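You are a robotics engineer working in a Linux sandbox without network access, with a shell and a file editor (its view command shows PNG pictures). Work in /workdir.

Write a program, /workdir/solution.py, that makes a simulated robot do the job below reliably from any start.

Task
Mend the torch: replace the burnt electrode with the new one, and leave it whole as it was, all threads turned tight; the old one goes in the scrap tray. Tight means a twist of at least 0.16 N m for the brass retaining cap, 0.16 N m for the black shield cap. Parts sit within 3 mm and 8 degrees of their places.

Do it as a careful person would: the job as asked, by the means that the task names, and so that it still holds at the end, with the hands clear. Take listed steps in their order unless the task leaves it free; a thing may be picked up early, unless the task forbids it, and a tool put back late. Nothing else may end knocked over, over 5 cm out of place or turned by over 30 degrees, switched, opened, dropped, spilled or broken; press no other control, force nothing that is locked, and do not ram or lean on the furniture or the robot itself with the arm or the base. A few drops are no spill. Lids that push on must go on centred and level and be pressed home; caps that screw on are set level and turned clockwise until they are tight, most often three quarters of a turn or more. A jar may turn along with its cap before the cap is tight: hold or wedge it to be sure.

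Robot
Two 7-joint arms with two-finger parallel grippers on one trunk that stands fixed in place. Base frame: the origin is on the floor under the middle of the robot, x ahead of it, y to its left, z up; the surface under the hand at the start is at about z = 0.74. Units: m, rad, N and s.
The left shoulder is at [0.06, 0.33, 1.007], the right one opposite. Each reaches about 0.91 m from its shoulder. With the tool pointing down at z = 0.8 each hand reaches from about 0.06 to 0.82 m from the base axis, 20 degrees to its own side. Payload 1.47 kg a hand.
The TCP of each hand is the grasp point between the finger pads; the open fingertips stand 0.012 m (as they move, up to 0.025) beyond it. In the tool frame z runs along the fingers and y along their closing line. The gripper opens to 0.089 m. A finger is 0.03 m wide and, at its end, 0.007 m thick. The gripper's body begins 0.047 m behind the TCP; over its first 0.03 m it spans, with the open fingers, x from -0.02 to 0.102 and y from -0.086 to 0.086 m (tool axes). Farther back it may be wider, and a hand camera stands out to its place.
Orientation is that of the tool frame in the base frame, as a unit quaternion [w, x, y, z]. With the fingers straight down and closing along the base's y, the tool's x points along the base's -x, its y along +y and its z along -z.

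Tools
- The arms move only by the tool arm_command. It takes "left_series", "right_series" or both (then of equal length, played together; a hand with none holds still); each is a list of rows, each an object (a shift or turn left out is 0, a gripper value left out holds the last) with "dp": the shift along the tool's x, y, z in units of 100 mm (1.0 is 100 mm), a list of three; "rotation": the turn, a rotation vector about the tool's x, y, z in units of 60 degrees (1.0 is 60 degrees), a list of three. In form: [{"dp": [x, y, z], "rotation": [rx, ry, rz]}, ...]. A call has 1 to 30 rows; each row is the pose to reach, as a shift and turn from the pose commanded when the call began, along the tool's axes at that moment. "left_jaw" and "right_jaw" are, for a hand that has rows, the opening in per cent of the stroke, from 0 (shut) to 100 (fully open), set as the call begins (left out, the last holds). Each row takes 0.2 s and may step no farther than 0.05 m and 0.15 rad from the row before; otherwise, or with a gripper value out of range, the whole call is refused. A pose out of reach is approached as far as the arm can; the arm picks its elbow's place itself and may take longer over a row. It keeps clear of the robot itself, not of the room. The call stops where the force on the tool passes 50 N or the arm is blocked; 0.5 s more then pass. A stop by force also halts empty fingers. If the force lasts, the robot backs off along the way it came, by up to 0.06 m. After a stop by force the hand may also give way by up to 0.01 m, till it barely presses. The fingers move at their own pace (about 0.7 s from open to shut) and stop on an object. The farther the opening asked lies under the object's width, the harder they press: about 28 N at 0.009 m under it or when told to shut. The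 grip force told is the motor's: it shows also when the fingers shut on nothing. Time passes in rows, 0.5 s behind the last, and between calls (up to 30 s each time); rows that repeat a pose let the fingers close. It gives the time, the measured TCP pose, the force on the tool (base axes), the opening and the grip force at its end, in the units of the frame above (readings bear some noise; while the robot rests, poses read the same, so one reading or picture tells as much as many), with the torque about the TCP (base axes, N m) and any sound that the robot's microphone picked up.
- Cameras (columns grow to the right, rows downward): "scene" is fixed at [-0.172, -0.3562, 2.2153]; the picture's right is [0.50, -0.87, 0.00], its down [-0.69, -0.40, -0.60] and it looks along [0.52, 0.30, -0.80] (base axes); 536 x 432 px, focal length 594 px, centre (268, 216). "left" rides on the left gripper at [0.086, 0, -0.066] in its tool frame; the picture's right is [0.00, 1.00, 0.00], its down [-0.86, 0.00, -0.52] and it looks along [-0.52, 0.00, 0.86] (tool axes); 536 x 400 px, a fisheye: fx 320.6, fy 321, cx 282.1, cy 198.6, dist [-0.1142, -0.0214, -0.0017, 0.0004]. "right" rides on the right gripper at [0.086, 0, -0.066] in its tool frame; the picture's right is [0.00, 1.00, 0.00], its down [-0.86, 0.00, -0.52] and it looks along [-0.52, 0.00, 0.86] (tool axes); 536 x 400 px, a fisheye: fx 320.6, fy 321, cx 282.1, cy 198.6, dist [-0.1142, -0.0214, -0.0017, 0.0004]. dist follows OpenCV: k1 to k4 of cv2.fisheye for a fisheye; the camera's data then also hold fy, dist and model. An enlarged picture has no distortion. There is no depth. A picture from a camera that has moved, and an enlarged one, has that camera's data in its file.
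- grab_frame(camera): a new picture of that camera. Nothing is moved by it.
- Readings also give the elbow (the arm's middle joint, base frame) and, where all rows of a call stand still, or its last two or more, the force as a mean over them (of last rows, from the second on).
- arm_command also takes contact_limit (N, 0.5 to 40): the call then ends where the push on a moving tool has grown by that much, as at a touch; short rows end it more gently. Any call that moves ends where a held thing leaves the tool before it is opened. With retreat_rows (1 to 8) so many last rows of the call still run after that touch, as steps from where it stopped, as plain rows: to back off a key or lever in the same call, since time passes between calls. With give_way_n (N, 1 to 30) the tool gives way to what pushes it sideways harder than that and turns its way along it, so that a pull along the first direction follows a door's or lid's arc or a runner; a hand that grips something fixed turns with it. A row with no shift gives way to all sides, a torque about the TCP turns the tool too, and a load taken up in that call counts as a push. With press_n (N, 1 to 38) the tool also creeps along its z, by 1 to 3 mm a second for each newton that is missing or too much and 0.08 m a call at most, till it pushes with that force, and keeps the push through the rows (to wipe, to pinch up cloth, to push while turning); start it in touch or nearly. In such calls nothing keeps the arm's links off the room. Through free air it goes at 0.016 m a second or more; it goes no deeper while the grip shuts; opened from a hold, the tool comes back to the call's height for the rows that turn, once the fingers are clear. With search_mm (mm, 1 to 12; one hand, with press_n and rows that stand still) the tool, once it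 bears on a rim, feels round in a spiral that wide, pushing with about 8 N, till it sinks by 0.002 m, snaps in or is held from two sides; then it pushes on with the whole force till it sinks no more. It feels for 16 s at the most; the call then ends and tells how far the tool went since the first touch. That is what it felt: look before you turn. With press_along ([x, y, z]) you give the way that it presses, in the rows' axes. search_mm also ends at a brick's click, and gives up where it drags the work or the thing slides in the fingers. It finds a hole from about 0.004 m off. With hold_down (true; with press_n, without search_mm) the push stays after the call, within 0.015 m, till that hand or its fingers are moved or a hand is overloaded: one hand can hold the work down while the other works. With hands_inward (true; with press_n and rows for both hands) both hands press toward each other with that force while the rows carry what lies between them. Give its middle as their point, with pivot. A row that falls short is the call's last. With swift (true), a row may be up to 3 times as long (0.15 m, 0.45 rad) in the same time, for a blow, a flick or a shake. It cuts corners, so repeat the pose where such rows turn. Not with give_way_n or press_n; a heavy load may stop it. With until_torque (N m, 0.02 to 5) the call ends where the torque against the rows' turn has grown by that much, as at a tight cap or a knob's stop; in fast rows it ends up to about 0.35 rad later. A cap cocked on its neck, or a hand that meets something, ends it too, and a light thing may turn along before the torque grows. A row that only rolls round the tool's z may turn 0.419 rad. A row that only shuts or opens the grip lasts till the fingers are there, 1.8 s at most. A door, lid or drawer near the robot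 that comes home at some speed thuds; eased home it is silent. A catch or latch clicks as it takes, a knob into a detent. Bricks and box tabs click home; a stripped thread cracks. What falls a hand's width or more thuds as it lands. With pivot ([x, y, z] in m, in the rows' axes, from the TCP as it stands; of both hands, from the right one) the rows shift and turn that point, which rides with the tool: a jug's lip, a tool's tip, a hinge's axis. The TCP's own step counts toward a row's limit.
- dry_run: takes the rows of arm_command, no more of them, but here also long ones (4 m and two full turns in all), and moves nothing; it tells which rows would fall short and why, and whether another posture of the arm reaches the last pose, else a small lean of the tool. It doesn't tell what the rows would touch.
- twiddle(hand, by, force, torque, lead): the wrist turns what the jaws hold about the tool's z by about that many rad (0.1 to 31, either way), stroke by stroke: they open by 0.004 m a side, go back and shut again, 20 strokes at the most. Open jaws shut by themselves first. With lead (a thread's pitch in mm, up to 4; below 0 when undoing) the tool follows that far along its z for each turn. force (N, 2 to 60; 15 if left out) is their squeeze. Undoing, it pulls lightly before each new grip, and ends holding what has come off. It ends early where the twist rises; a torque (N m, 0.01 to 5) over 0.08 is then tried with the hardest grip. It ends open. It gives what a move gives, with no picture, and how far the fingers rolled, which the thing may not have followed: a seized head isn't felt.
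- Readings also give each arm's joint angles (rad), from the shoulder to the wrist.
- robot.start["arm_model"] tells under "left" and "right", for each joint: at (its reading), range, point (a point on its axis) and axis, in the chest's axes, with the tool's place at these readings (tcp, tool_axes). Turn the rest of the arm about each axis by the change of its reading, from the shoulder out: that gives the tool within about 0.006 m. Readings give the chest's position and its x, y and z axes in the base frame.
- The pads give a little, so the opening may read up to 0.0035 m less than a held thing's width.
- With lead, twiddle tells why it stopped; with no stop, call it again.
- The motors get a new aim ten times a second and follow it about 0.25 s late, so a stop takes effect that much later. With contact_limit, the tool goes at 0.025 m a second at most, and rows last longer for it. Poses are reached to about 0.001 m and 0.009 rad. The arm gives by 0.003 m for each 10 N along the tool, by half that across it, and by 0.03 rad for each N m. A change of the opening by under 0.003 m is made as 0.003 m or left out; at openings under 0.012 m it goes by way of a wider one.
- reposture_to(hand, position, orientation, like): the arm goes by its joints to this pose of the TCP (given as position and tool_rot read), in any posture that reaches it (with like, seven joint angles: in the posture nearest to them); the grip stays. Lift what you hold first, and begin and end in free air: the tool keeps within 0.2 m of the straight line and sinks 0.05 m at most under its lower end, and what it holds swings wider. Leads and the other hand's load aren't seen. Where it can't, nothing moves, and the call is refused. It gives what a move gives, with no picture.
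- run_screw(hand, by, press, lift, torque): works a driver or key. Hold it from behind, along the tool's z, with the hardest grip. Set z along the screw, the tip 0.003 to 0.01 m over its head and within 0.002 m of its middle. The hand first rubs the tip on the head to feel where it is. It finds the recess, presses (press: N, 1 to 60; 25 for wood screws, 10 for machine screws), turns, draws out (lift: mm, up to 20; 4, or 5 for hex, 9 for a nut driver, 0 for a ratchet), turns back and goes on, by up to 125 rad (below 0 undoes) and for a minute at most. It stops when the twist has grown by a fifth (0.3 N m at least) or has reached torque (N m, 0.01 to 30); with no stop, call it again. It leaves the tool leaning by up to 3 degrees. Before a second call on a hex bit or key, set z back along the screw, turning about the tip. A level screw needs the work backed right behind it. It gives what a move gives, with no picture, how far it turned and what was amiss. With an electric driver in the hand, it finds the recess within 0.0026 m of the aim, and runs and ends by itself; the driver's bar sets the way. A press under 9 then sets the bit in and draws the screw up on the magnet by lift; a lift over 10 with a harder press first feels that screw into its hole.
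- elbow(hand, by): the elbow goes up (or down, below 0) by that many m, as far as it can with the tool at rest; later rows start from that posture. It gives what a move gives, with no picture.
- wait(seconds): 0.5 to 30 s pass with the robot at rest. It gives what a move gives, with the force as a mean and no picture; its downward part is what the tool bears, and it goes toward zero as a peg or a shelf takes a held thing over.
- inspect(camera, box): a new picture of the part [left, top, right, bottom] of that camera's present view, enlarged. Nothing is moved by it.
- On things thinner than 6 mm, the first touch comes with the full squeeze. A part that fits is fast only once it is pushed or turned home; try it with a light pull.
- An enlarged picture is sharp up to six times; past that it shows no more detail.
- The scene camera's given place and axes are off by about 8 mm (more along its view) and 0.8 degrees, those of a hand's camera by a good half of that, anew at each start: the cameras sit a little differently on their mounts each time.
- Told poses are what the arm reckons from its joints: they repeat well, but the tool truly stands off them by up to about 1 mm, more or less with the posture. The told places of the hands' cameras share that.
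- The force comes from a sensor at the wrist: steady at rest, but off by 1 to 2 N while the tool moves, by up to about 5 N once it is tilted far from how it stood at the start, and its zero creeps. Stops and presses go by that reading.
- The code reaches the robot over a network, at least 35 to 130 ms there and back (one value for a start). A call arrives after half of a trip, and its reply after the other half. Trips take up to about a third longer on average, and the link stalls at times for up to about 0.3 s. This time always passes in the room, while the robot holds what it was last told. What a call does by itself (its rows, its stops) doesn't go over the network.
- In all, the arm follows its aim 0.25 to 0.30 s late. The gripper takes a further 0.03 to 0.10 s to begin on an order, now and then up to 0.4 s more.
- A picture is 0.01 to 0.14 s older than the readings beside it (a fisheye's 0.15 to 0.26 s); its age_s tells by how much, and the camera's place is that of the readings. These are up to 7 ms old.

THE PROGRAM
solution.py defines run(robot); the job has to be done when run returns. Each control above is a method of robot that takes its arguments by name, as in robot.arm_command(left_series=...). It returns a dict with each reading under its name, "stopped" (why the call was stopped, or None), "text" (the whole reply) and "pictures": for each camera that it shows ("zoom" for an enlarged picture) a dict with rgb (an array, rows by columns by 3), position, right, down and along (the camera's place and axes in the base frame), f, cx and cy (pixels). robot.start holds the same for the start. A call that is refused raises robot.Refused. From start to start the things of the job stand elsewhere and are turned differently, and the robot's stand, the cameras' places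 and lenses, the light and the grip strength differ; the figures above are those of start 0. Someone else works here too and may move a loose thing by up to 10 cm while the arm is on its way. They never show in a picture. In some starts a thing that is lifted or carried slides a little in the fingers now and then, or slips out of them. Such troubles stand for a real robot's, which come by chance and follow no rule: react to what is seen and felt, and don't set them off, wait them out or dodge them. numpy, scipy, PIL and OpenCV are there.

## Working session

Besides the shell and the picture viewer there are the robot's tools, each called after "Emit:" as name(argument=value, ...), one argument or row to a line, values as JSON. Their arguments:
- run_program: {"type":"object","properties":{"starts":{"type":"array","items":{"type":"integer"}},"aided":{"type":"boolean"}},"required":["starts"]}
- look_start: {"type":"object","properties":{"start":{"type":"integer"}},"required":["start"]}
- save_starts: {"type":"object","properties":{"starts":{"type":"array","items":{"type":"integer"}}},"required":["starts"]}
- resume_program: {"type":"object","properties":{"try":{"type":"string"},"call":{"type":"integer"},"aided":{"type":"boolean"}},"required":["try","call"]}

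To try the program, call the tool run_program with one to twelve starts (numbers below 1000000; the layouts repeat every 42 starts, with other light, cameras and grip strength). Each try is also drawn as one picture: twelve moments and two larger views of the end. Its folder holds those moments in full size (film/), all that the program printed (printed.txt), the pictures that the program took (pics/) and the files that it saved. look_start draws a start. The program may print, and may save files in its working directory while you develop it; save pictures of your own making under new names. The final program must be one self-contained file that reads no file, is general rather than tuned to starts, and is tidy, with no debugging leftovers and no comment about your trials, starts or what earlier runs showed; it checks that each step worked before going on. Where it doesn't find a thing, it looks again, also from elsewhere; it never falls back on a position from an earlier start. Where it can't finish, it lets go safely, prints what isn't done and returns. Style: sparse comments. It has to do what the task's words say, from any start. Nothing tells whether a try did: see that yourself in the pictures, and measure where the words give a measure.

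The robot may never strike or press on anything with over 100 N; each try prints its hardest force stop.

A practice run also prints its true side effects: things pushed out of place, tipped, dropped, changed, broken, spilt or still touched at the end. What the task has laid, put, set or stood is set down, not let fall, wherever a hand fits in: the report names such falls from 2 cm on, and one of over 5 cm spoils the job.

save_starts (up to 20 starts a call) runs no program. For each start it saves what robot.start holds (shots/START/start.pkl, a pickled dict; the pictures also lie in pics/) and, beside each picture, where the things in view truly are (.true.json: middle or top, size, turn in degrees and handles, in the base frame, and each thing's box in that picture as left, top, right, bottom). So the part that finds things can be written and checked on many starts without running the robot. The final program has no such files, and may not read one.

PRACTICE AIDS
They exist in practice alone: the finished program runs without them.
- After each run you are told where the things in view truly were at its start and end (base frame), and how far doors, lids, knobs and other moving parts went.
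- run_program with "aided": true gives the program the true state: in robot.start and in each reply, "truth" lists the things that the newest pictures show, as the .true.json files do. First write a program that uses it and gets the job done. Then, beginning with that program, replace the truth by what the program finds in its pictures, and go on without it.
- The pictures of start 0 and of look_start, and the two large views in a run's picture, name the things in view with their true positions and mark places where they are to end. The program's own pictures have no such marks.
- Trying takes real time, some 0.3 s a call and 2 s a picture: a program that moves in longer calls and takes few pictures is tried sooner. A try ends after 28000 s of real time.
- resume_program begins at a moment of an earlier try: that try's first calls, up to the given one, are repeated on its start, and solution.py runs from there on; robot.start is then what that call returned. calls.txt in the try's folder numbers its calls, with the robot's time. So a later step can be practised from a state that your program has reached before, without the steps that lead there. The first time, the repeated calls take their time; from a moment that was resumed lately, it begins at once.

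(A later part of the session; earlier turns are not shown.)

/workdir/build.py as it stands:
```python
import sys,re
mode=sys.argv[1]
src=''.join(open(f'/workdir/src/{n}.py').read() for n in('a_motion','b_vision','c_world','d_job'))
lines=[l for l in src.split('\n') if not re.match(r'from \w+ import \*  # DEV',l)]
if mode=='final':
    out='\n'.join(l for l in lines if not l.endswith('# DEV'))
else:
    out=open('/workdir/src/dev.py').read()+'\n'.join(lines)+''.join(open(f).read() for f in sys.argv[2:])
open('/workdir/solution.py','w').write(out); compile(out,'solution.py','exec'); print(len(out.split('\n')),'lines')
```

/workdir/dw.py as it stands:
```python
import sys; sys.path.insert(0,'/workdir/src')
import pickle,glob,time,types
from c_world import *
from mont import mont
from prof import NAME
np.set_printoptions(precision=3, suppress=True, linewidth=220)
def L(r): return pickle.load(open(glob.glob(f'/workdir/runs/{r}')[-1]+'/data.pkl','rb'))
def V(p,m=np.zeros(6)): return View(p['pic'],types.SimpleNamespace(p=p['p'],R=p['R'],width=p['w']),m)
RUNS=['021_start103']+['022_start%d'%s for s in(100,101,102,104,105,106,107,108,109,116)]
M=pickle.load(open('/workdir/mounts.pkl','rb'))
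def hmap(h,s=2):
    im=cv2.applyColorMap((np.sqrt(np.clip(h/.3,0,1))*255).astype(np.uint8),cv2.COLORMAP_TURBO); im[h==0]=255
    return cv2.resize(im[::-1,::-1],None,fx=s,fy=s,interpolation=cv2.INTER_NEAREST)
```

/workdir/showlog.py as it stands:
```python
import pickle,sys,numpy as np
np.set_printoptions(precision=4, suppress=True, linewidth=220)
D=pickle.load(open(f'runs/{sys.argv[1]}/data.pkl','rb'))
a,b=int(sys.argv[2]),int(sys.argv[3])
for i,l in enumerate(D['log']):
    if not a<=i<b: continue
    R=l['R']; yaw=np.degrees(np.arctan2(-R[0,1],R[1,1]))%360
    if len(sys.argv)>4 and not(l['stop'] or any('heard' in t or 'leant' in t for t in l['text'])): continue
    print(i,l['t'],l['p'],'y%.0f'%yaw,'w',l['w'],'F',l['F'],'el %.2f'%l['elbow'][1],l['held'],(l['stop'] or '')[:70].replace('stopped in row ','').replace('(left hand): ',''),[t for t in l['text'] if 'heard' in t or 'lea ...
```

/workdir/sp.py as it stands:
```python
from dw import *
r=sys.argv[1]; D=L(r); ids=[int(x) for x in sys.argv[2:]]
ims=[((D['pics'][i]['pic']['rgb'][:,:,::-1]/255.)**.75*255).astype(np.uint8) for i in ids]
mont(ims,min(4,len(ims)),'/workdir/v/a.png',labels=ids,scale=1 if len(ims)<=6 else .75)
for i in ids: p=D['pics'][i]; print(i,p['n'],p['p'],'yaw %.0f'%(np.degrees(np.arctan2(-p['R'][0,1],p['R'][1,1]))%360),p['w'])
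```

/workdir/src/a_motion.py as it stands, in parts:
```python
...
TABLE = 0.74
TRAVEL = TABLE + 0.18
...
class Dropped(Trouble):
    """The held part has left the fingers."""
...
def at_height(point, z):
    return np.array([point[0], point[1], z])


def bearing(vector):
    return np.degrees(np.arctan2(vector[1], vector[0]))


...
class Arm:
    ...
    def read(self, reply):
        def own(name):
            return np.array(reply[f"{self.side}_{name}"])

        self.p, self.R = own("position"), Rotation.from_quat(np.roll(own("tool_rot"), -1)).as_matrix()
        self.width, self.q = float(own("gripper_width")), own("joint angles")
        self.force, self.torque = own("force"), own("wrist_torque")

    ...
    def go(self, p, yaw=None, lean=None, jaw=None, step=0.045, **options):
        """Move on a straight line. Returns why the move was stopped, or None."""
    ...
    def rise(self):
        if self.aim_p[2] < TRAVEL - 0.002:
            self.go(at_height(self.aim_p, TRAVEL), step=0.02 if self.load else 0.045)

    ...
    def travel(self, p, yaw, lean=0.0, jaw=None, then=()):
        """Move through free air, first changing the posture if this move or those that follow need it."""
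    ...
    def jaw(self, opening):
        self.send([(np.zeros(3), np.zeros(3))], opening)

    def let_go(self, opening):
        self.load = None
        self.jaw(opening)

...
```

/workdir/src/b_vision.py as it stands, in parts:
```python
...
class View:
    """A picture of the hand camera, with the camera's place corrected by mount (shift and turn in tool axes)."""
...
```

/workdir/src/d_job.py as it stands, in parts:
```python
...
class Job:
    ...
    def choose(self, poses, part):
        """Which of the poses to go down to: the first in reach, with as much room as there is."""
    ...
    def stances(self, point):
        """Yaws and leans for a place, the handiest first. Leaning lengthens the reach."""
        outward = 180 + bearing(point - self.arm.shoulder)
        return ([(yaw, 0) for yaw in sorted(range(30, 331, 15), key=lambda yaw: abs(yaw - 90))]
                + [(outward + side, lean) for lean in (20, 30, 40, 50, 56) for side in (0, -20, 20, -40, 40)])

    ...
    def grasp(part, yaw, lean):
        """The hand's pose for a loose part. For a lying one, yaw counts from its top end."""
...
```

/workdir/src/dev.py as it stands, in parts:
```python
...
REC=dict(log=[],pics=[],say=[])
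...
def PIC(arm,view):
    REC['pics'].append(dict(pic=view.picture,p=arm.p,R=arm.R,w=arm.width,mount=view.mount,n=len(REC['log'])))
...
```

Emit:
run_program(
  starts=[158,133,132,147,134,135],
)

```text
start 158: the program ran to its end; ended at 318 s after 212 calls; force stops 0; side effects: none; picture: runs/024_start158/film.png
truly, at the start (base frame, m): new electrode middle [0.904, 0.157, 0.758], turned 51.0 degrees; torch shield middle [0.7, 0.26, 0.85], turned -90.0 degrees; black shield cap middle [0.7, 0.26, 0.82], turned -90.0 degrees; plasma scrap top [0.637, 0.139, 0.744], turned -94.0 degrees; blue wire guide middle [0.655, -0.074, 0.755], turned -90.0 degrees; drive roll middle [0.66, 0.012, 0.747], turned -90.0 degrees; scrap tray middle [0.637, 0.139, 0.752], turned -94.0 degrees; white wire guide middle [0.715, -0.07, 0.755], turned -90.0 degrees; drive roll middle [0.74, 0.012, 0.747], turned -90.0 degrees
truly, at the end (base frame, m): new electrode middle [0.904, 0.157, 0.758], turned 51.0 degrees; copper nozzle middle [0.505, 0.292, 0.763], turned -90.0 degrees; torch shield middle [0.564, 0.352, 0.755], turned -90.0 degrees; brass retaining cap middle [0.528, 0.221, 0.755], turned 101.0 degrees; black shield cap middle [0.589, 0.279, 0.767], turned 100.0 degrees; burnt electrode middle [0.636, 0.139, 0.762], turned -81.0 degrees; plasma scrap top [0.637, 0.139, 0.744], turned -94.0 degrees; scrap tray middle [0.637, 0.139, 0.752], turned -94.0 degrees; drive roll middle [0.74, 0.012, 0.747], turned -90.0 degrees; drive roll middle [0.66, 0.012, 0.747], turned -90.0 degrees; black roll knob middle [0.835, 0.01, 0.749], turned -90.0 degrees; white wire guide middle [0.715, -0.07, 0.755], turned -90.0 degrees; brass wire guide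 middle [0.775, -0.073, 0.755], turned -90.0 degrees; black roll knob middle [0.835, -0.06, 0.749], turned -90.0 degrees; blue wire guide middle [0.655, -0.074, 0.755], turned -90.0 degrees; leaflet middle [1.056, 0.23, 0.873], turned -85.0 degrees
[c14 p12] find new electrode [0.9017 0.1543 0.74  ]
[c15 p14] found new electrode [0.9031 0.1575 0.74  ] [0. 0. 1.]
[c131 p31] find new electrode [0.9031 0.1575 0.74  ]
[c132 p33] found new electrode [0.9034 0.1575 0.74  ] [0. 0. 1.]
[c133 p34] find new electrode [0.9034 0.1575 0.74  ]
[c134 p36] found new electrode [0.9038 0.1574 0.74  ] [0. 0. 1.]
[c135 p37] find new electrode [0.9038 0.1574 0.74  ]
[c136 p39] found new electrode [0.9033 0.1575 0.74  ] [0. 0. 1.]
[c137 p40] find new electrode [0.9033 0.1575 0.74  ]
[c138 p42] found new electrode [0.9033 0.1575 0.74  ] [0. 0. 1.]
[c139 p43] find new electrode [0.9033 0.1575 0.74  ]
[c140 p45] found new electrode [0.9033 0.1576 0.74  ] [0. 0. 1.]
[c141 p46] find new electrode [0.9033 0.1576 0.74  ]
[c142 p48] found new electrode [0.9031 0.1575 0.74  ] [0. 0. 1.]
[c143 p49] find new electrode [0.9031 0.1575 0.74  ]
[c144 p51] found new electrode [0.9034 0.1576 0.74  ] [0. 0. 1.]
[c145 p52] find new electrode [0.9034 0.1576 0.74  ]
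[c146 p54] found new electrode [0.9034 0.1573 0.74  ] [0. 0. 1.]
[c147 p55] find new electrode [0.9034 0.1573 0.74  ]
[c148 p57] found new electrode [0.9035 0.1575 0.74  ] [0. 0. 1.]
[c149 p58] find new electrode [0.9035 0.1575 0.74  ]
[c150 p60] found new electrode [0.9035 0.1574 0.74  ] [0. 0. 1.]
Stopped: the new electrode could not be put in its place. Not done: fit the new electrode, fit the nozzle, fit the brass retaining cap, fit the shield, fit the black shield cap.
t 318.1 calls 151 pics 61 reposes 2

start 133: the program ran to its end; ended at 554 s after 321 calls; force stops 0; side effects: none; picture: runs/024_start133/film.png
truly, at the start (base frame, m): new electrode middle [0.841, 0.157, 0.758], turned -135.0 degrees; torch shield middle [0.7, 0.26, 0.85], turned -90.0 degrees; black shield cap middle [0.7, 0.26, 0.82], turned -90.0 degrees; plasma scrap top [0.597, 0.119, 0.744], turned -81.0 degrees; blue wire guide middle [0.655, -0.074, 0.755], turned -90.0 degrees; scrap tray middle [0.597, 0.119, 0.752], turned -81.0 degrees; drive roll middle [0.66, 0.012, 0.747], turned -90.0 degrees
truly, at the end (base frame, m): new electrode middle [0.7, 0.26, 0.832], turned -122.0 degrees; copper nozzle middle [0.7, 0.26, 0.837], turned -89.0 degrees; torch shield middle [0.701, 0.26, 0.85], turned -89.0 degrees; brass retaining cap middle [0.7, 0.26, 0.819], turned 109.0 degrees; black shield cap middle [0.7, 0.26, 0.82], turned 106.0 degrees; burnt electrode middle [0.597, 0.119, 0.762], turned -90.0 degrees; plasma scrap top [0.597, 0.119, 0.744], turned -81.0 degrees; scrap tray middle [0.597, 0.119, 0.752], turned -81.0 degrees; drive roll middle [0.66, 0.012, 0.747], turned -90.0 degrees; drive roll middle [0.74, 0.012, 0.747], turned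 -90.0 degrees; blue wire guide middle [0.655, -0.074, 0.755], turned -90.0 degrees; white wire guide middle [0.715, -0.07, 0.755], turned -90.0 degrees; brass wire guide middle [0.775, -0.073, 0.755], turned -90.0 degrees; black roll knob middle [0.835, 0.01, 0.749], turned -90.0 degrees; pressure arm middle [0.668, -0.482, 0.752], turned -90.0 degrees
[c14 p12] find new electrode [0.8422 0.1575 0.74  ]
[c15 p14] found new electrode [0.8413 0.1568 0.74  ] [0. 0. 1.]
The brass retaining cap is turned to 0.27 N m.
The black shield cap is turned to 0.28 N m.
The torch is mended.
t 553.7 calls 264 pics 57 reposes 3

start 132: the program ran to its end; ended at 555 s after 328 calls; force stops 0; side effects: none; picture: runs/024_start132/film.png
truly, at the start (base frame, m): new electrode middle [0.791, 0.014, 0.758], turned 175.0 degrees; torch shield middle [0.65, 0.16, 0.85], turned -90.0 degrees; black shield cap middle [0.65, 0.16, 0.82], turned -90.0 degrees; plasma scrap top [0.591, 0.027, 0.744], turned -122.0 degrees; drive roll middle [0.61, -0.088, 0.747], turned -90.0 degrees; blue wire guide middle [0.605, -0.174, 0.755], turned -90.0 degrees; scrap tray middle [0.591, 0.027, 0.752], turned -122.0 degrees; white wire guide middle [0.665, -0.17, 0.755], turned -90.0 degrees; drive roll middle [0.69, -0.088, 0.747], turned -90.0 degrees; brass wire guide middle [0.725, -0.173, 0.755], turned -90.0 degrees; black roll knob middle [0.785, -0.09, 0.749], turned -90.0 degrees; black roll knob middle [0.785, -0.16, 0.749], turned -90.0 degrees
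truly, at the end (base frame, m): new electrode middle [0.65, 0.16, 0.832], turned 178.0 degrees; copper nozzle middle [0.65, 0.16, 0.837], turned -89.0 degrees; torch shield middle [0.65, 0.16, 0.85], turned -88.0 degrees; brass retaining cap middle [0.65, 0.16, 0.819], turned 106.0 degrees; black shield cap middle [0.65, 0.16, 0.82], turned 108.0 degrees; burnt electrode middle [0.59, 0.032, 0.762], turned -45.0 degrees; plasma scrap top [0.591, 0.027, 0.744], turned -122.0 degrees; scrap tray middle [0.591, 0.027, 0.752], turned -122.0 degrees; pressure arm middle [0.618, -0.582, 0.752], turned -90.0 degrees; drive roll middle [0.61, -0.088, 0.747], turned -90.0 degrees; pressure arm middle [0.713, -0.582, 0.752], turned -90.0 degrees; drive roll middle [0.69, -0.088, 0.747], turned -90.0 degrees; blue wire guide middle [0.605, -0.174, 0.755], turned -90.0 degrees; black roll knob middle [0.785, -0.09, 0.749], turned -90.0 degrees; white wire guide middle [0.665, -0.17, 0.755], turned -90.0 degrees
[c15 p12] find new electrode [0.7917 0.0145 0.74  ]
[c16 p14] found new electrode [0.7913 0.0153 0.74  ] [0. 0. 1.]
The brass retaining cap is turned to 0.27 N m.
The black shield cap is turned to 0.27 N m.
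The torch is mended.
t 555.0 calls 271 pics 57 reposes 8

start 147: the program ran to its end; ended at 550 s after 336 calls; force stops 0; side effects: none; picture: runs/024_start147/film.png
truly, at the start (base frame, m): new electrode middle [0.711, -0.044, 0.758], turned -112.0 degrees; torch shield middle [0.55, 0.16, 0.85], turned -90.0 degrees; black shield cap middle [0.55, 0.16, 0.82], turned -90.0 degrees; plasma scrap top [0.545, 0.003, 0.744], turned -106.0 degrees; scrap tray middle [0.545, 0.003, 0.752], turned -106.0 degrees; blue wire guide middle [0.505, -0.174, 0.755], turned -90.0 degrees; drive roll middle [0.51, -0.088, 0.747], turned -90.0 degrees; white wire guide middle [0.565, -0.17, 0.755], turned -90.0 degrees; drive roll middle [0.59, -0.088, 0.747], turned -90.0 degrees; brass wire guide middle [0.625, -0.173, 0.755], turned -90.0 degrees
truly, at the end (base frame, m): new electrode middle [0.55, 0.16, 0.832], turned -82.0 degrees; copper nozzle middle [0.55, 0.16, 0.837], turned -89.0 degrees; torch shield middle [0.55, 0.16, 0.85], turned -89.0 degrees; brass retaining cap middle [0.55, 0.16, 0.819], turned 107.0 degrees; black shield cap middle [0.55, 0.16, 0.82], turned 108.0 degrees; burnt electrode middle [0.547, 0.004, 0.762], turned -30.0 degrees; plasma scrap top [0.545, 0.003, 0.744], turned -106.0 degrees; scrap tray middle [0.545, 0.003, 0.752], turned -106.0 degrees; leaflet middle [0.864, 0.203, 0.873], turned -82.0 degrees; drive roll middle [0.59, -0.088, 0.747], turned -90.0 degrees; drive roll middle [0.51, -0.088, 0.747], turned -90.0 degrees; pressure arm middle [0.518, -0.582, 0.752], turned -90.0 degrees; black roll knob middle [0.685, -0.09, 0.749], turned -90.0 degrees; white wire guide middle [0.565,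 -0.17, 0.755], turned -90.0 degrees; blue wire guide middle [0.505, -0.174, 0.755], turned -90.0 degrees; brass wire guide middle [0.625, -0.173, 0.755], turned -90.0 degrees
[c14 p12] find new electrode [ 0.7139 -0.0436  0.74  ]
[c15 p14] found new electrode [ 0.7109 -0.0436  0.74  ] [0. 0. 1.]
[c163 p40] find nozzle [0.353  0.1803 0.74  ]
[c165 p42] found nozzle [0.3348 0.2577 0.74  ] [0. 0. 1.]
The brass retaining cap is turned to 0.30 N m.
The black shield cap is turned to 0.27 N m.
The torch is mended.
t 549.5 calls 275 pics 61 reposes 10

start 134: the program ran to its end; ended at 538 s after 323 calls; force stops 0; side effects: none; picture: runs/024_start134/film.png
truly, at the start (base frame, m): new electrode middle [0.694, -0.059, 0.758], turned -88.0 degrees; torch shield middle [0.6, 0.21, 0.85], turned -90.0 degrees; black shield cap middle [0.6, 0.21, 0.82], turned -90.0 degrees; plasma scrap top [0.714, 0.224, 0.744], turned -88.0 degrees; blue wire guide middle [0.555, -0.124, 0.755], turned -90.0 degrees; drive roll middle [0.56, -0.038, 0.747], turned -90.0 degrees; white wire guide middle [0.615, -0.12, 0.755], turned -90.0 degrees; drive roll middle [0.64, -0.038, 0.747], turned -90.0 degrees; brass wire guide middle [0.675, -0.123, 0.755], turned -90.0 degrees
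truly, at the end (base frame, m): copper nozzle middle [0.6, 0.21, 0.837], turned -90.0 degrees; torch shield middle [0.6, 0.21, 0.85], turned -91.0 degrees; brass retaining cap middle [0.6, 0.21, 0.819], turned 106.0 degrees; black shield cap middle [0.6, 0.21, 0.82], turned 110.0 degrees; burnt electrode middle [0.712, 0.222, 0.762], turned -90.0 degrees; plasma scrap top [0.714, 0.224, 0.744], turned -88.0 degrees; scrap tray middle [0.714, 0.224, 0.752], turned -88.0 degrees; drive roll middle [0.56, -0.038, 0.747], turned -90.0 degrees; drive roll middle [0.64, -0.038, 0.747], turned -90.0 degrees; pressure arm middle [0.568, -0.532, 0.752], turned -90.0 degrees; black roll knob middle [0.735, -0.04, 0.749], turned -90.0 degrees; white wire guide middle [0.615, -0.12, 0.755], turned -90.0 degrees; leaflet middle [0.904, 0.2, 0.873], turned -85.0 degrees; brass wire guide middle [0.675, -0.123, 0.755], turned -90.0 degrees; pressure arm middle [0.663, -0.532, 0.752], turned -90.0 degrees; black roll knob middle [0.735, -0.11, 0.749], turned -90.0 degrees
[c14 p12] find new electrode [ 0.6959 -0.0583  0.74  ]
[c15 p14] found new electrode [ 0.6946 -0.0593  0.74  ] [0. 0. 1.]
The brass retaining cap is turned to 0.29 N m.
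The black shield cap is turned to 0.29 N m.
The torch is mended.
t 538.4 calls 266 pics 57 reposes 3

start 135: the program ran to its end; ended at 508 s after 307 calls; force stops 0; side effects: none; picture: runs/024_start135/film.png
truly, at the start (base frame, m): new electrode middle [0.709, 0.139, 0.758], turned 120.0 degrees; torch shield middle [0.7, 0.21, 0.85], turned -90.0 degrees; black shield cap middle [0.7, 0.21, 0.82], turned -90.0 degrees; plasma scrap top [0.581, 0.171, 0.744], turned -85.0 degrees; blue wire guide middle [0.655, -0.124, 0.755], turned -90.0 degrees; drive roll middle [0.66, -0.038, 0.747], turned -90.0 degrees; scrap tray middle [0.581, 0.171, 0.752], turned -85.0 degrees
truly, at the end (base frame, m): new electrode middle [0.7, 0.21, 0.832], turned 120.0 degrees; copper nozzle middle [0.7, 0.21, 0.837], turned -90.0 degrees; torch shield middle [0.7, 0.21, 0.85], turned -90.0 degrees; brass retaining cap middle [0.7, 0.21, 0.819], turned 108.0 degrees; black shield cap middle [0.7, 0.21, 0.82], turned 108.0 degrees; burnt electrode middle [0.581, 0.17, 0.762], turned -90.0 degrees; plasma scrap top [0.581, 0.171, 0.744], turned -85.0 degrees; scrap tray middle [0.581, 0.171, 0.752], turned -85.0 degrees; drive roll middle [0.66, -0.038, 0.747], turned -90.0 degrees; drive roll middle [0.74, -0.038, 0.747], turned -90.0 degrees; blue wire guide middle [0.655, -0.124, 0.755], turned -90.0 degrees; white wire guide middle [0.715, -0.12, 0.755], turned -90.0 degrees; pressure arm middle [0.668, -0.532, 0.752], turned -90.0 degrees; black roll knob middle [0.835, -0.04, 0.749], turned -90.0 degrees
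[c15 p12] find new electrode [0.7078 0.1378 0.74  ]
[c16 p14] found new electrode [0.7083 0.1387 0.74  ] [0. 0. 1.]
The brass retaining cap is turned to 0.27 N m.
The black shield cap is turned to 0.28 N m.
The torch is mended.
t 508.1 calls 254 pics 53 reposes 4
```

```bash
cd /workdir && grep -A4 "HANDLE new" runs/024_start158/say.txt | head -12| cut -c1-200; grep -A12 "HANDLE new" runs/024_start133/say.txt | head -24| cut -c1-200; python sp.py 024_start158 31 32 33
```

```text
[c130 p30] HANDLE new electrode fit_on False
[c130 p30] choose (array([0.9031, 0.1575, 0.779 ]), np.float64(168.4473883722619), 50) 3 False
[c131 p31]   match new electrode [0.9041 0.1583 0.74  ] [0. 0. 1.] [0.9047] 0.0005859375
[c131 p31] find new electrode [0.9031 0.1575 0.74  ]
[c132 p33]   match new electrode [0.9034 0.1575 0.74  ] [0. 0. 1.] [0.6556] 0.6666667
--
[c132 p33] HANDLE new electrode fit_on False
[c132 p33] choose (array([0.9034, 0.1575, 0.779 ]), np.float64(168.4523597219664), 50) 3 False
[c133 p34]   match new electrode [0.9049 0.158  0.74  ] [0. 0. 1.] [0.8515] 0.00078125
[c133 p34] find new electrode [0.9034 0.1575 0.74  ]
[c134 p36]   match new electrode [0.9038 0.1574 0.74  ] [0. 0. 1.] [0.6454] 0.6666667
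--
[c130 p30] HANDLE new electrode fit_on False
[c130 p30] choose (array([0.8413, 0.1568, 0.779 ]), np.float64(167.51448173595296), 30) 3 False
[c131 p31]   match new electrode [0.8415 0.1562 0.74  ] [0. 0. 1.] [0.6267] 0.49895832
[c132 p32]   match new electrode [0.8415 0.1562 0.74  ] [0. 0. 1.] [0.5791] 0.6
[c135 p33]   match new electrode [0.8416 0.1563 0.74  ] [0. 0. 1.] [0.565] 0.51575524
[c138 p33] choose (array([0.6121, 0.3635, 0.7786]), 180, np.float64(30.070978776533707)) 3 False
[c141 p33] gap new electrode 8.619e-05 [-0.2  0.1  0.1]
[c143 p34]   match new electrode [0.6129 0.3634 0.74  ] [0. 0. 1.] [0.577] 0.6
[c143 p34] HANDLE new electrode fit_on False
[c144 p34] choose (array([0.6129, 0.3634, 0.779 ]), 90, 0) 3 False
[c145 p35]   match new electrode [0.6128 0.3634 0.74  ] [0. 0. 1.] [0.7585] 0.6811198
[c146 p36]   match new electrode [0.6126 0.3637 0.74  ] [0. 0. 1.] [0.6657] 0.863151
[c149 p37]   match new electrode [0.6129 0.3634 0.74  ] [0. 0. 1.] [0.6925] 0.93333334
[c154 p37] gap new electrode -0.0001001 [0.  0.  0.3]
[c157 p38]   match new electrode [0.7005 0.2594 0.8133] [0. 0. 1.] [0.5944] 0.75416666
[c157 p38] HANDLE nozzle fit_on False
[c157 p38] choose (array([0.5055, 0.2793, 0.784 ]), 90, 0) 3 False
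[c158 p39]   match nozzle [0.5051 0.279  0.74  ] [0. 0. 1.] [0.8238] 0.93333334
[c159 p40]   match nozzle [0.505  0.2791 0.74  ] [0. 0. 1.] [0.7493] 0.93333334
[c162 p41]   match nozzle [0.5052 0.2792 0.74  ] [0. 0. 1.] [0.6998] 0.53333336
[c167 p41] gap nozzle 0.0001003 [-0.1  0.   0.1]
31 131 [0.903 0.158 0.92 ] yaw 169 0.0268
32 132 [0.743 0.16  0.98 ] yaw 180 0.0
33 132 [0.743 0.16  0.98 ] yaw 180 0.0
```

View /workdir/v/a.png

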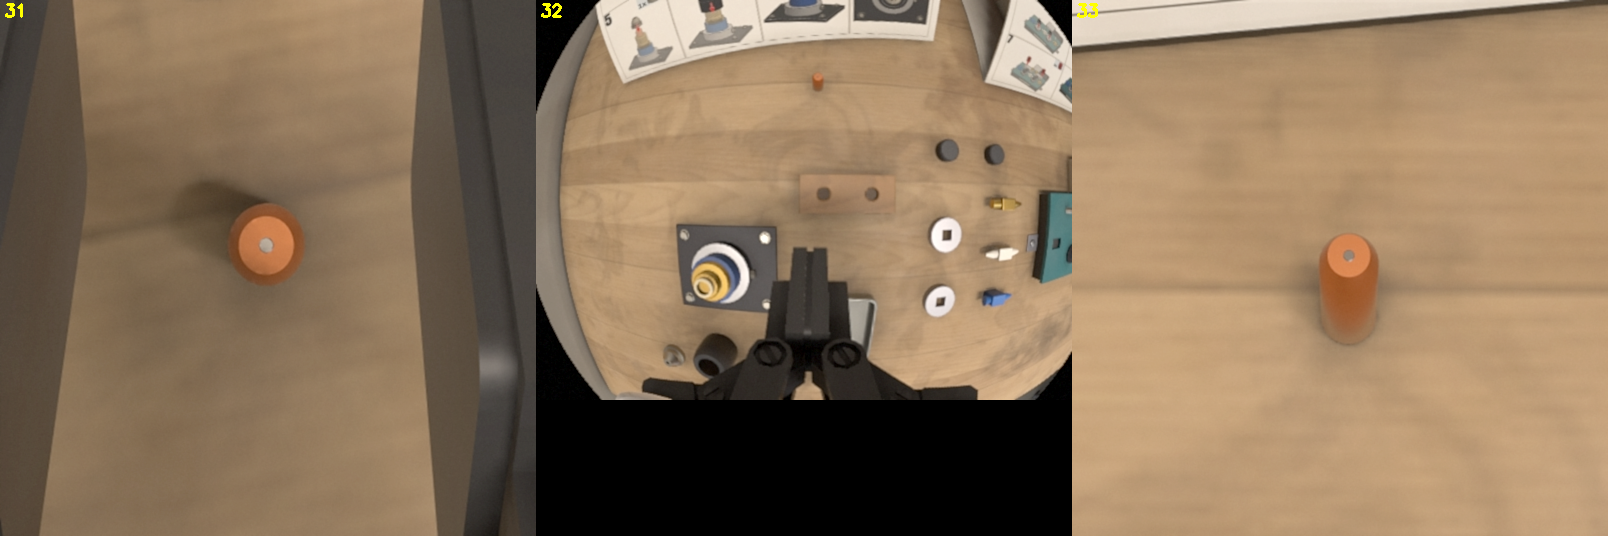

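```bash
cd /workdir && cat > ed.py <<'E'
class Ed:
    def __init__(s,n): s.f=f'/workdir/src/{n}.py'; s.s=open(s.f).read()
    def __call__(s,a,b):
        assert s.s.count(a)==1,(s.s.count(a),a); s.s=s.s.replace(a,b); open(s.f,'w').write(s.s)
E
python - <<'E'
from ed import Ed
c=Ed('c_world'); d=Ed('d_job'); v=Ed('dev')
c("        r = np.interp(z, self.profile[:, 1], self.profile[:, 0])\n        skin","        r = 0.8 * np.interp(z, self.profile[:, 1], self.profile[:, 0])\n        skin")
d("min(1, 0.3 + 1.5 * colour)","min(1, 0.5 + 1.25 * colour)")
d("outward = 180 + bearing(point - self.arm.shoulder)","outward = 180 + round(bearing(point - self.arm.shoulder), -1)")
d("        self.held_foot, self.held_axis = None, None\n","        self.held_foot, self.held_axis, self.tried = None, None, []\n")
d("""        stance = stances[self.choose([self.grasp(part, *stance) for stance in stances], part)]
""","""        stances.sort(key=self.tried.count)
        stance = stances[self.choose([self.grasp(part, *stance) for stance in stances], part)]
        self.tried.append(stance)
""")
d("        arm.load, part.in_torch = part, False\n","        arm.load, part.in_torch, self.tried = part, False, []\n")
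d('''        self.wide = View(self.robot.grab_frame(camera="left")["pictures"]["left"], self.arm, self.mount)
        PIC(self.arm, self.wide)  # DEV
''','''        reply = self.robot.grab_frame(camera="left")
        self.wide = View(reply["pictures"]["left"], self.arm, self.mount)
        PIC(self.arm, self.wide, reply)  # DEV
''')
d('''        view = View(self.robot.inspect(camera="left", box=corners)["pictures"]["zoom"], self.arm, self.mount)
        PIC(self.arm, view)  # DEV
''','''        reply = self.robot.inspect(camera="left", box=corners)
        view = View(reply["pictures"]["zoom"], self.arm, self.mount)
        PIC(self.arm, view, reply)  # DEV
''')
v("def PIC(arm,view):\n    REC['pics'].append(dict(","def PIC(arm,view,r):\n    REC['pics'].append(dict(truth={x['name']:x for x in r.get('truth',[])},")
E
cat > inj_drop.py <<'E'

# fault injection: drop every part once on its way back
_fit=Job.fit_on; _seen=set(); _rng=np.random.default_rng(5)
def _fit_on(self,part):
    if part.name not in _seen and self.held_axis[2]<-.999:
        _seen.add(part.name); a=self.arm; T=self.eyes.table.torch
        rng=np.random.default_rng(int(abs(self.eyes.mount[0])*1e7)+len(_seen))
        a.rise(); p=a.aim_p.copy()
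        if part is self.eyes.new: p=T+[-.16,-.06,0]
        lean=rng.uniform(25,50); yaw=rng.uniform(150,210)
        a.travel(at_height(p,TRAVEL),yaw,lean); a.go(at_height(p,TABLE+rng.uniform(.085,.11)))
        a.let_go(.08); a.rise(); a.jaw(0); raise Dropped('injected')
    return _fit(self,part)
_fit_on.__name__='fit_on'; Job.fit_on=_fit_on
E
python build.py dev inj_drop.py
```

```text
1117 lines
```

Emit:
run_program(
  starts=[158,127],
  aided=true,
)

```text
start 158: the program ran to its end; ended at 335 s after 205 calls; force stops 0; side effects: none; picture: runs/025_start158/film.png
truly, at the start (base frame, m): new electrode middle [0.904, 0.157, 0.758], turned 51.0 degrees; torch shield middle [0.7, 0.26, 0.85], turned -90.0 degrees; black shield cap middle [0.7, 0.26, 0.82], turned -90.0 degrees; plasma scrap top [0.637, 0.139, 0.744], turned -94.0 degrees; blue wire guide middle [0.655, -0.074, 0.755], turned -90.0 degrees; drive roll middle [0.66, 0.012, 0.747], turned -90.0 degrees; scrap tray middle [0.637, 0.139, 0.752], turned -94.0 degrees; white wire guide middle [0.715, -0.07, 0.755], turned -90.0 degrees; drive roll middle [0.74, 0.012, 0.747], turned -90.0 degrees
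truly, at the end (base frame, m): new electrode middle [0.528, 0.186, 0.746], turned 122.0 degrees; copper nozzle middle [0.613, 0.352, 0.763], turned -78.0 degrees; torch shield middle [0.54, 0.22, 0.755], turned -91.0 degrees; brass retaining cap middle [0.54, 0.34, 0.755], turned 103.0 degrees; black shield cap middle [0.589, 0.28, 0.767], turned 101.0 degrees; burnt electrode middle [0.637, 0.139, 0.762], turned -90.0 degrees; plasma scrap top [0.637, 0.139, 0.744], turned -94.0 degrees; scrap tray middle [0.637, 0.139, 0.752], turned -94.0 degrees; drive roll middle [0.66, 0.012, 0.747], turned -90.0 degrees; drive roll middle [0.74, 0.012, 0.747], turned -90.0 degrees; blue wire guide middle [0.655, -0.074, 0.755], turned -90.0 degrees; white wire guide middle [0.715, -0.07, 0.755], turned -90.0 degrees; pressure arm middle [0.668, -0.482, 0.752], turned -90.0 degrees; brass wire guide middle [0.775, -0.073, 0.755], turned -90.0 degrees; black roll knob middle [0.835, 0.01, 0.749], turned -90.0 degrees
[c14 p12] find new electrode [0.9038 0.1563 0.74  ]
[c15 p14] found new electrode [0.9033 0.1575 0.74  ] [0. 0. 1.]
Looking for it again: injected.
[c158 p37] find new electrode [0.5393 0.201  0.9193]
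[c159 p41] found new electrode [0.5417 0.1961 0.746 ] [-0.8539 -0.5204  0.0082]
Stopped: there is no room for the hand with the new electrode. Not done: fit the new electrode, fit the nozzle, fit the brass retaining cap, fit the shield, fit the black shield cap.
t 334.9 calls 162 pics 42 reposes 4

start 127: the program ran to its end; ended at 375 s after 221 calls; force stops 0; side effects: none; picture: runs/025_start127/film.png
truly, at the start (base frame, m): new electrode middle [0.676, 0.21, 0.758], turned 14.0 degrees; torch shield middle [0.6, 0.21, 0.85], turned -90.0 degrees; black shield cap middle [0.6, 0.21, 0.82], turned -90.0 degrees; plasma scrap top [0.608, 0.068, 0.744], turned -88.0 degrees; blue wire guide middle [0.555, -0.124, 0.755], turned -90.0 degrees; drive roll middle [0.56, -0.038, 0.747], turned -90.0 degrees; white wire guide middle [0.615, -0.12, 0.755], turned -90.0 degrees
truly, at the end (base frame, m): new electrode middle [0.487, 0.102, 0.746], turned 31.0 degrees; copper nozzle middle [0.512, 0.301, 0.763], turned -90.0 degrees; torch shield middle [0.441, 0.289, 0.755], turned -90.0 degrees; brass retaining cap middle [0.453, 0.158, 0.755], turned 103.0 degrees; black shield cap middle [0.489, 0.229, 0.767], turned 101.0 degrees; burnt electrode middle [0.609, 0.066, 0.762], turned -90.0 degrees; plasma scrap top [0.608, 0.068, 0.744], turned -88.0 degrees; scrap tray middle [0.608, 0.068, 0.752], turned -88.0 degrees; drive roll middle [0.56, -0.038, 0.747], turned -90.0 degrees; drive roll middle [0.64, -0.038, 0.747], turned -90.0 degrees; leaflet middle [0.844, 0.239, 0.873], turned -77.0 degrees; black roll knob middle [0.735, -0.04, 0.749], turned -90.0 degrees; blue wire guide middle [0.555, -0.124, 0.755], turned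 -90.0 degrees; white wire guide middle [0.615, -0.12, 0.755], turned -90.0 degrees; brass wire guide middle [0.675, -0.122, 0.755], turned -90.0 degrees; black roll knob middle [0.735, -0.11, 0.749], turned -90.0 degrees
[c14 p12] find new electrode [0.6769 0.2091 0.74  ]
[c15 p14] found new electrode [0.6777 0.2087 0.74  ] [0. 0. 1.]
Looking for it again: injected.
[c144 p34] find new electrode [0.4406 0.1488 0.9197]
[c145 p36] found new electrode [0.3489 0.1194 0.746 ] [ 0.9285  0.3714 -0.0033]
Stopped: there is no room for the hand with the new electrode. Not done: fit the new electrode, fit the nozzle, fit the brass retaining cap, fit the shield, fit the black shield cap.
While letting go: there is no room for the hand with the new electrode.
t 374.5 calls 175 pics 45 reposes 4
```

```bash
cd /workdir && tail -22 runs/025_start158/say.txt | cut -c1-200; echo; tail -32 runs/025_start127/say.txt | cut -c1-200; python showlog.py 025_start127 140 175 | cut -c1-200; python sp.py 025_start158 38 39 40 41
```

```text
[c135 p33]   match new electrode [0.904  0.1577 0.74  ] [0. 0. 1.] [0.8362] 1.0
[c138 p33] choose (array([0.6721, 0.3643, 0.7798]), 180, np.float64(50.3297312782656)) 3 False
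[c141 p33] gap new electrode -0.0003247 [-0.3  0.6  0.2]
[c143 p34]   match new electrode [0.6723 0.3651 0.74  ] [0. 0. 1.] [0.8867] 1.0
[c143 p34] HANDLE new electrode fit_on False
[c144 p34] choose (array([0.6723, 0.3651, 0.779 ]), 90, 0) 3 False
[c146 p35]   match new electrode [0.672  0.3638 0.74  ] [0. 0. 1.] [0.7944] 0.8
[c147 p36]   match new electrode [0.6721 0.3641 0.74  ] [0. 0. 1.] [0.6377] 1.0
[c150 p37]   match new electrode [0.6721 0.3639 0.74  ] [0. 0. 1.] [0.6256] 0.93333334
[c158 p37] find new electrode [0.5393 0.201  0.9193]
[c159 p39]   match new electrode [0.6143 0.358  0.74  ] [0. 0. 1.] [0.3557] 0.93333334
[c159 p40]   match new electrode [0.5393 0.201  0.74  ] [0. 0. 1.] [0.2462] 0.26666668
[c159 p41]   match new electrode [0.5115 0.1775 0.746 ] [0.8486 0.5285 0.022 ] [0.5671] 0.7809245
[c159 p41]   match new electrode [0.5417 0.1961 0.746 ] [-0.8539 -0.5204  0.0082] [0.6217] 0.7604167
[c159 p41]   match new electrode [0.5117 0.1773 0.746 ] [0.8389 0.544  0.0191] [0.5658] 0.8
[c159 p41]   match new electrode [0.5098 0.1812 0.746 ] [ 0.9229  0.385  -0.0064] [0.3127] 0.73333335
[c159 p41]   match new electrode [0.5416 0.1963 0.746 ] [-0.8489 -0.5286  0.0073] [0.6155] 0.7745443
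[c159 p41]   match new electrode [0.5417 0.1959 0.746 ] [-0.8585 -0.5128  0.0088] [0.6181] 0.7190755
[c159 p41]   match new electrode [0.519  0.1747 0.746 ] [0.6305 0.7762 0.    ] [0.1884] 0.7300781
[c159 p41]   match new electrode [0.5157 0.18   0.776 ] [ 0.  0. -1.] [0.2081] 0.6666667
[c159 p41] found new electrode [0.5417 0.1961 0.746 ] [-0.8539 -0.5204  0.0082]
[c159 p41] HANDLE new electrode fit_on False

[c125 p28] choose (array([0.6089, 0.065 , 0.7828]), 90, 0) 3 False
[c128 p29] gap burnt electrode 8.391e-05 [-0.1 -0.1  0.4]
[c130 p30]   match burnt electrode [0.6099 0.0646 0.744 ] [0. 0. 1.] [0.6767] 0.9
[c131 p31] tray [0.6089 0.0651 0.74  ] [0.6099 0.0646 0.744 ]
[c131 p31] HANDLE new electrode fit_on False
[c131 p31] choose (array([0.6777, 0.2087, 0.779 ]), 90, 0) 3 False
[c132 p32]   match new electrode [0.6769 0.2084 0.74  ] [0. 0. 1.] [0.701] 0.8
[c133 p33]   match new electrode [0.6767 0.2085 0.74  ] [0. 0. 1.] [0.6266] 0.8703125
[c136 p34]   match new electrode [0.6767 0.2085 0.74  ] [0. 0. 1.] [0.642] 0.58378905
[c144 p34] find new electrode [0.4406 0.1488 0.9197]
[c145 p36]   match new electrode [0.3489 0.1193 0.746 ] [ 0.9258  0.3781 -0.0047] [0.6517] 0.73333335
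[c145 p36]   match new electrode [0.3489 0.1194 0.746 ] [ 0.9285  0.3714 -0.0033] [0.6607] 0.73333335
[c145 p36]   match new electrode [0.3824 0.1326 0.746 ] [-0.9326 -0.3603 -0.0198] [0.5255] 0.73333335
[c145 p36]   match new electrode [0.3823 0.1329 0.746 ] [-0.9259 -0.3774 -0.0158] [0.5343] 0.73333335
[c145 p36]   match new electrode [0.3546 0.1099 0.746 ] [ 0.7336  0.6796 -0.0081] [0.1829] 0.53333336
[c145 p36]   match new electrode [0.3488 0.1196 0.746 ] [0.9317 0.3633 0.001 ] [0.6512] 0.73333335
[c145 p36]   match new electrode [0.3825 0.1322 0.746 ] [-0.9393 -0.3427 -0.0171] [0.4909] 0.73333335
[c145 p36]   match new electrode [0.3793 0.1376 0.746 ] [-0.812  -0.5837 -0.0027] [0.239] 0.6666667
[c145 p36] found new electrode [0.3489 0.1194 0.746 ] [ 0.9285  0.3714 -0.0033]
[c145 p36] HANDLE new electrode fit_on False
[c145 p36] choose (array([0.3623, 0.1248, 0.7664]), np.float64(201.80155535283308), 0) 3 False
[c146 p37]   match new electrode [0.3499 0.1206 0.746 ] [0.9265 0.375  0.0312] [0.6043] 1.0
[c147 p38]   match new electrode [0.3502 0.1204 0.746 ] [0.9251 0.377  0.046 ] [0.5601] 0.84583336
[c150 p39]   match new electrode [0.35   0.1204 0.746 ] [0.9254 0.3771 0.0371] [0.4963] 0.5686849
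[c153 p39] choose (array([0.4049, 0.2321, 0.7661]), 90, np.float64(-2.1500525027739172)) 3 False
[c156 p40] gap new electrode 0.001154 [ 0.  -0.1  0.7]
[c158 p41]   match new electrode [0.4049 0.2476 0.746 ] [ 0.002  -0.9993  0.0363] [0.6169] 1.0
[c158 p41] HANDLE new electrode fit_on False
[c159 p41] choose (array([0.4049, 0.2199, 0.7706]), np.float64(90.1157513756185), -28) 3 False
[c160 p42]   match new electrode [0.4055 0.2478 0.746 ] [ 0.0056 -0.9989  0.0465] [0.6794] 0.93333334
[c161 p43]   match new electrode [0.4047 0.2469 0.746 ] [ 0.0074 -0.9997  0.0237] [0.568] 0.8
[c164 p44]   match new electrode [0.4044 0.2473 0.746 ] [ 0.007  -0.9999  0.0077] [0.4941] 0.49752605
140 297.7 [0.4406 0.1489 0.8326] y204 w 0.0119 F [-0.1 -0.2 -0.1] el 0.30 new electrode  
141 299.1 [0.4407 0.1489 0.8327] y204 w 0.0796 F [-0.2 -0.1  0.3] el 0.30 None  
142 300.6 [0.4407 0.1492 0.9199] y204 w 0.0796 F [-0.6  0.3  0.7] el 0.30 None  
143 302.1 [0.4406 0.1488 0.9197] y204 w 0.0 F [-0.1  0.4  0. ] el 0.30 None  
144 306.8 [0.3346 0.0428 0.9808] y225 w 0.0 F [0.2 0.2 0.1] el 0.30 None  
145 310.7 [0.3623 0.1252 0.9203] y202 w 0.0266 F [-0.6 -0.2 -0.1] el 0.33 None  
146 312.5 [0.363  0.1259 0.7946] y202 w 0.0266 F [-0.4  0.2  0.1] el 0.30 None  
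147 314.0 [0.3631 0.1259 0.7947] y202 w 0.0266 F [-0.8  0.4  0.2] el 0.30 None  
148 316.3 [0.3633 0.1257 0.7666] y202 w 0.0266 F [-0.2  0.4  0.4] el 0.29 None  
149 317.5 [0.3633 0.1257 0.7667] y202 w 0.0266 F [-0.3  0.5  0.4] el 0.29 None  
150 319.0 [0.3633 0.1257 0.7666] y202 w 0.0266 F [-0.3  0.5  0.6] el 0.29 None  
151 320.1 [0.3633 0.1257 0.7666] y202 w 0.0115 F [-0.1  0.6  0.5] el 0.29 None  
152 323.0 [0.3633 0.1262 0.9204] y202 w 0.0115 F [-0.2  0.1 -0.4] el 0.33 new electrode  
153 327.3 [0.4054 0.2317 0.9207] y90 w 0.0115 F [-0.4  0.2 -0.3] el 0.36 new electrode  
154 329.5 [0.4045 0.2321 0.7964] y90 w 0.0115 F [-0.3  0.1 -0.6] el 0.32 new electrode  
155 332.1 [0.4046 0.2319 0.7672] y90 w 0.0115 F [ 0.  -0.1  0.7] el 0.31 new electrode 10 the force on the tool changed by as muc 
156 333.2 [0.4045 0.2319 0.7671] y90 w 0.0266 F [-0.4 -0.1  0.3] el 0.31 None  
157 334.6 [0.4049 0.2322 0.8216] y90 w 0.0266 F [-0.4  0.1 -0.3] el 0.33 None  
158 336.6 [0.4056 0.232  0.9201] y90 w 0.0266 F [-0.1  0.4  0.2] el 0.35 None  
159 338.5 [0.4049 0.2196 0.9195] y90 w 0.0266 F [-0.3  0.3  0.3] el 0.32 None  
160 340.4 [0.4053 0.2202 0.7954] y90 w 0.0266 F [-0.3  0.   0.4] el 0.28 None  
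161 342.0 [0.4053 0.219  0.7956] y90 w 0.0266 F [-0.4  0.1  0.4] el 0.29 None  
162 344.1 [0.4046 0.2192 0.7704] y90 w 0.0266 F [0.  0.4 0.2] el 0.28 None  
163 345.3 [0.4046 0.2191 0.7706] y90 w 0.0266 F [-0.1  0.3  0.3] el 0.28 None  
164 346.8 [0.4045 0.2191 0.7706] y90 w 0.0266 F [-0.2  0.1  0. ] el 0.28 None  
165 347.9 [0.4045 0.2191 0.7705] y90 w 0.0115 F [-0.3  0.1  0.2] el 0.28 None  
166 350.9 [0.4043 0.219  0.9202] y90 w 0.0115 F [ 0.   0.1 -0.1] el 0.32 new electrode  
167 352.8 [0.4044 0.2187 0.9899] y90 w 0.0115 F [-0.4  0.  -0.3] el 0.33 new electrode  
168 354.4 [0.5604 0.1507 1.0462] y90 w 0.0115 F [-0.4  0.1  0. ] el 0.29 new electrode  
169 356.2 [0.5602 0.1495 1.0471] y90 w 0.0115 F [-0.2 -0.3  0. ] el 0.29 new electrode  
170 361.7 [0.5605 0.1498 0.9587] y90 w 0.0115 F [-0.3 -0.1 -0.4] el 0.29 new electrode  
171 366.8 [0.5602 0.1499 0.8719] y90 w 0.0115 F [-0.6 -0.1 -0.2] el 0.28 new electrode  
172 371.8 [0.5606 0.1498 0.7926] y90 w 0.0115 F [-0.4  0.5 -0.2] el 0.27 new electrode 22 the force on the tool changed by as muc 
173 372.9 [0.5597 0.1497 0.793 ] y90 w 0.0295 F [-0.3  0.5  0. ] el 0.27 None  
174 374.5 [0.5596 0.1505 0.9204] y90 w 0.0295 F [-0.2  0.3 -0.2] el 0.29 None  
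38 159 [0.389 0.201 0.98 ] yaw 180 0.0
39 159 [0.389 0.201 0.98 ] yaw 180 0.0
40 159 [0.389 0.201 0.98 ] yaw 180 0.0
41 159 [0.389 0.201 0.98 ] yaw 180 0.0
```

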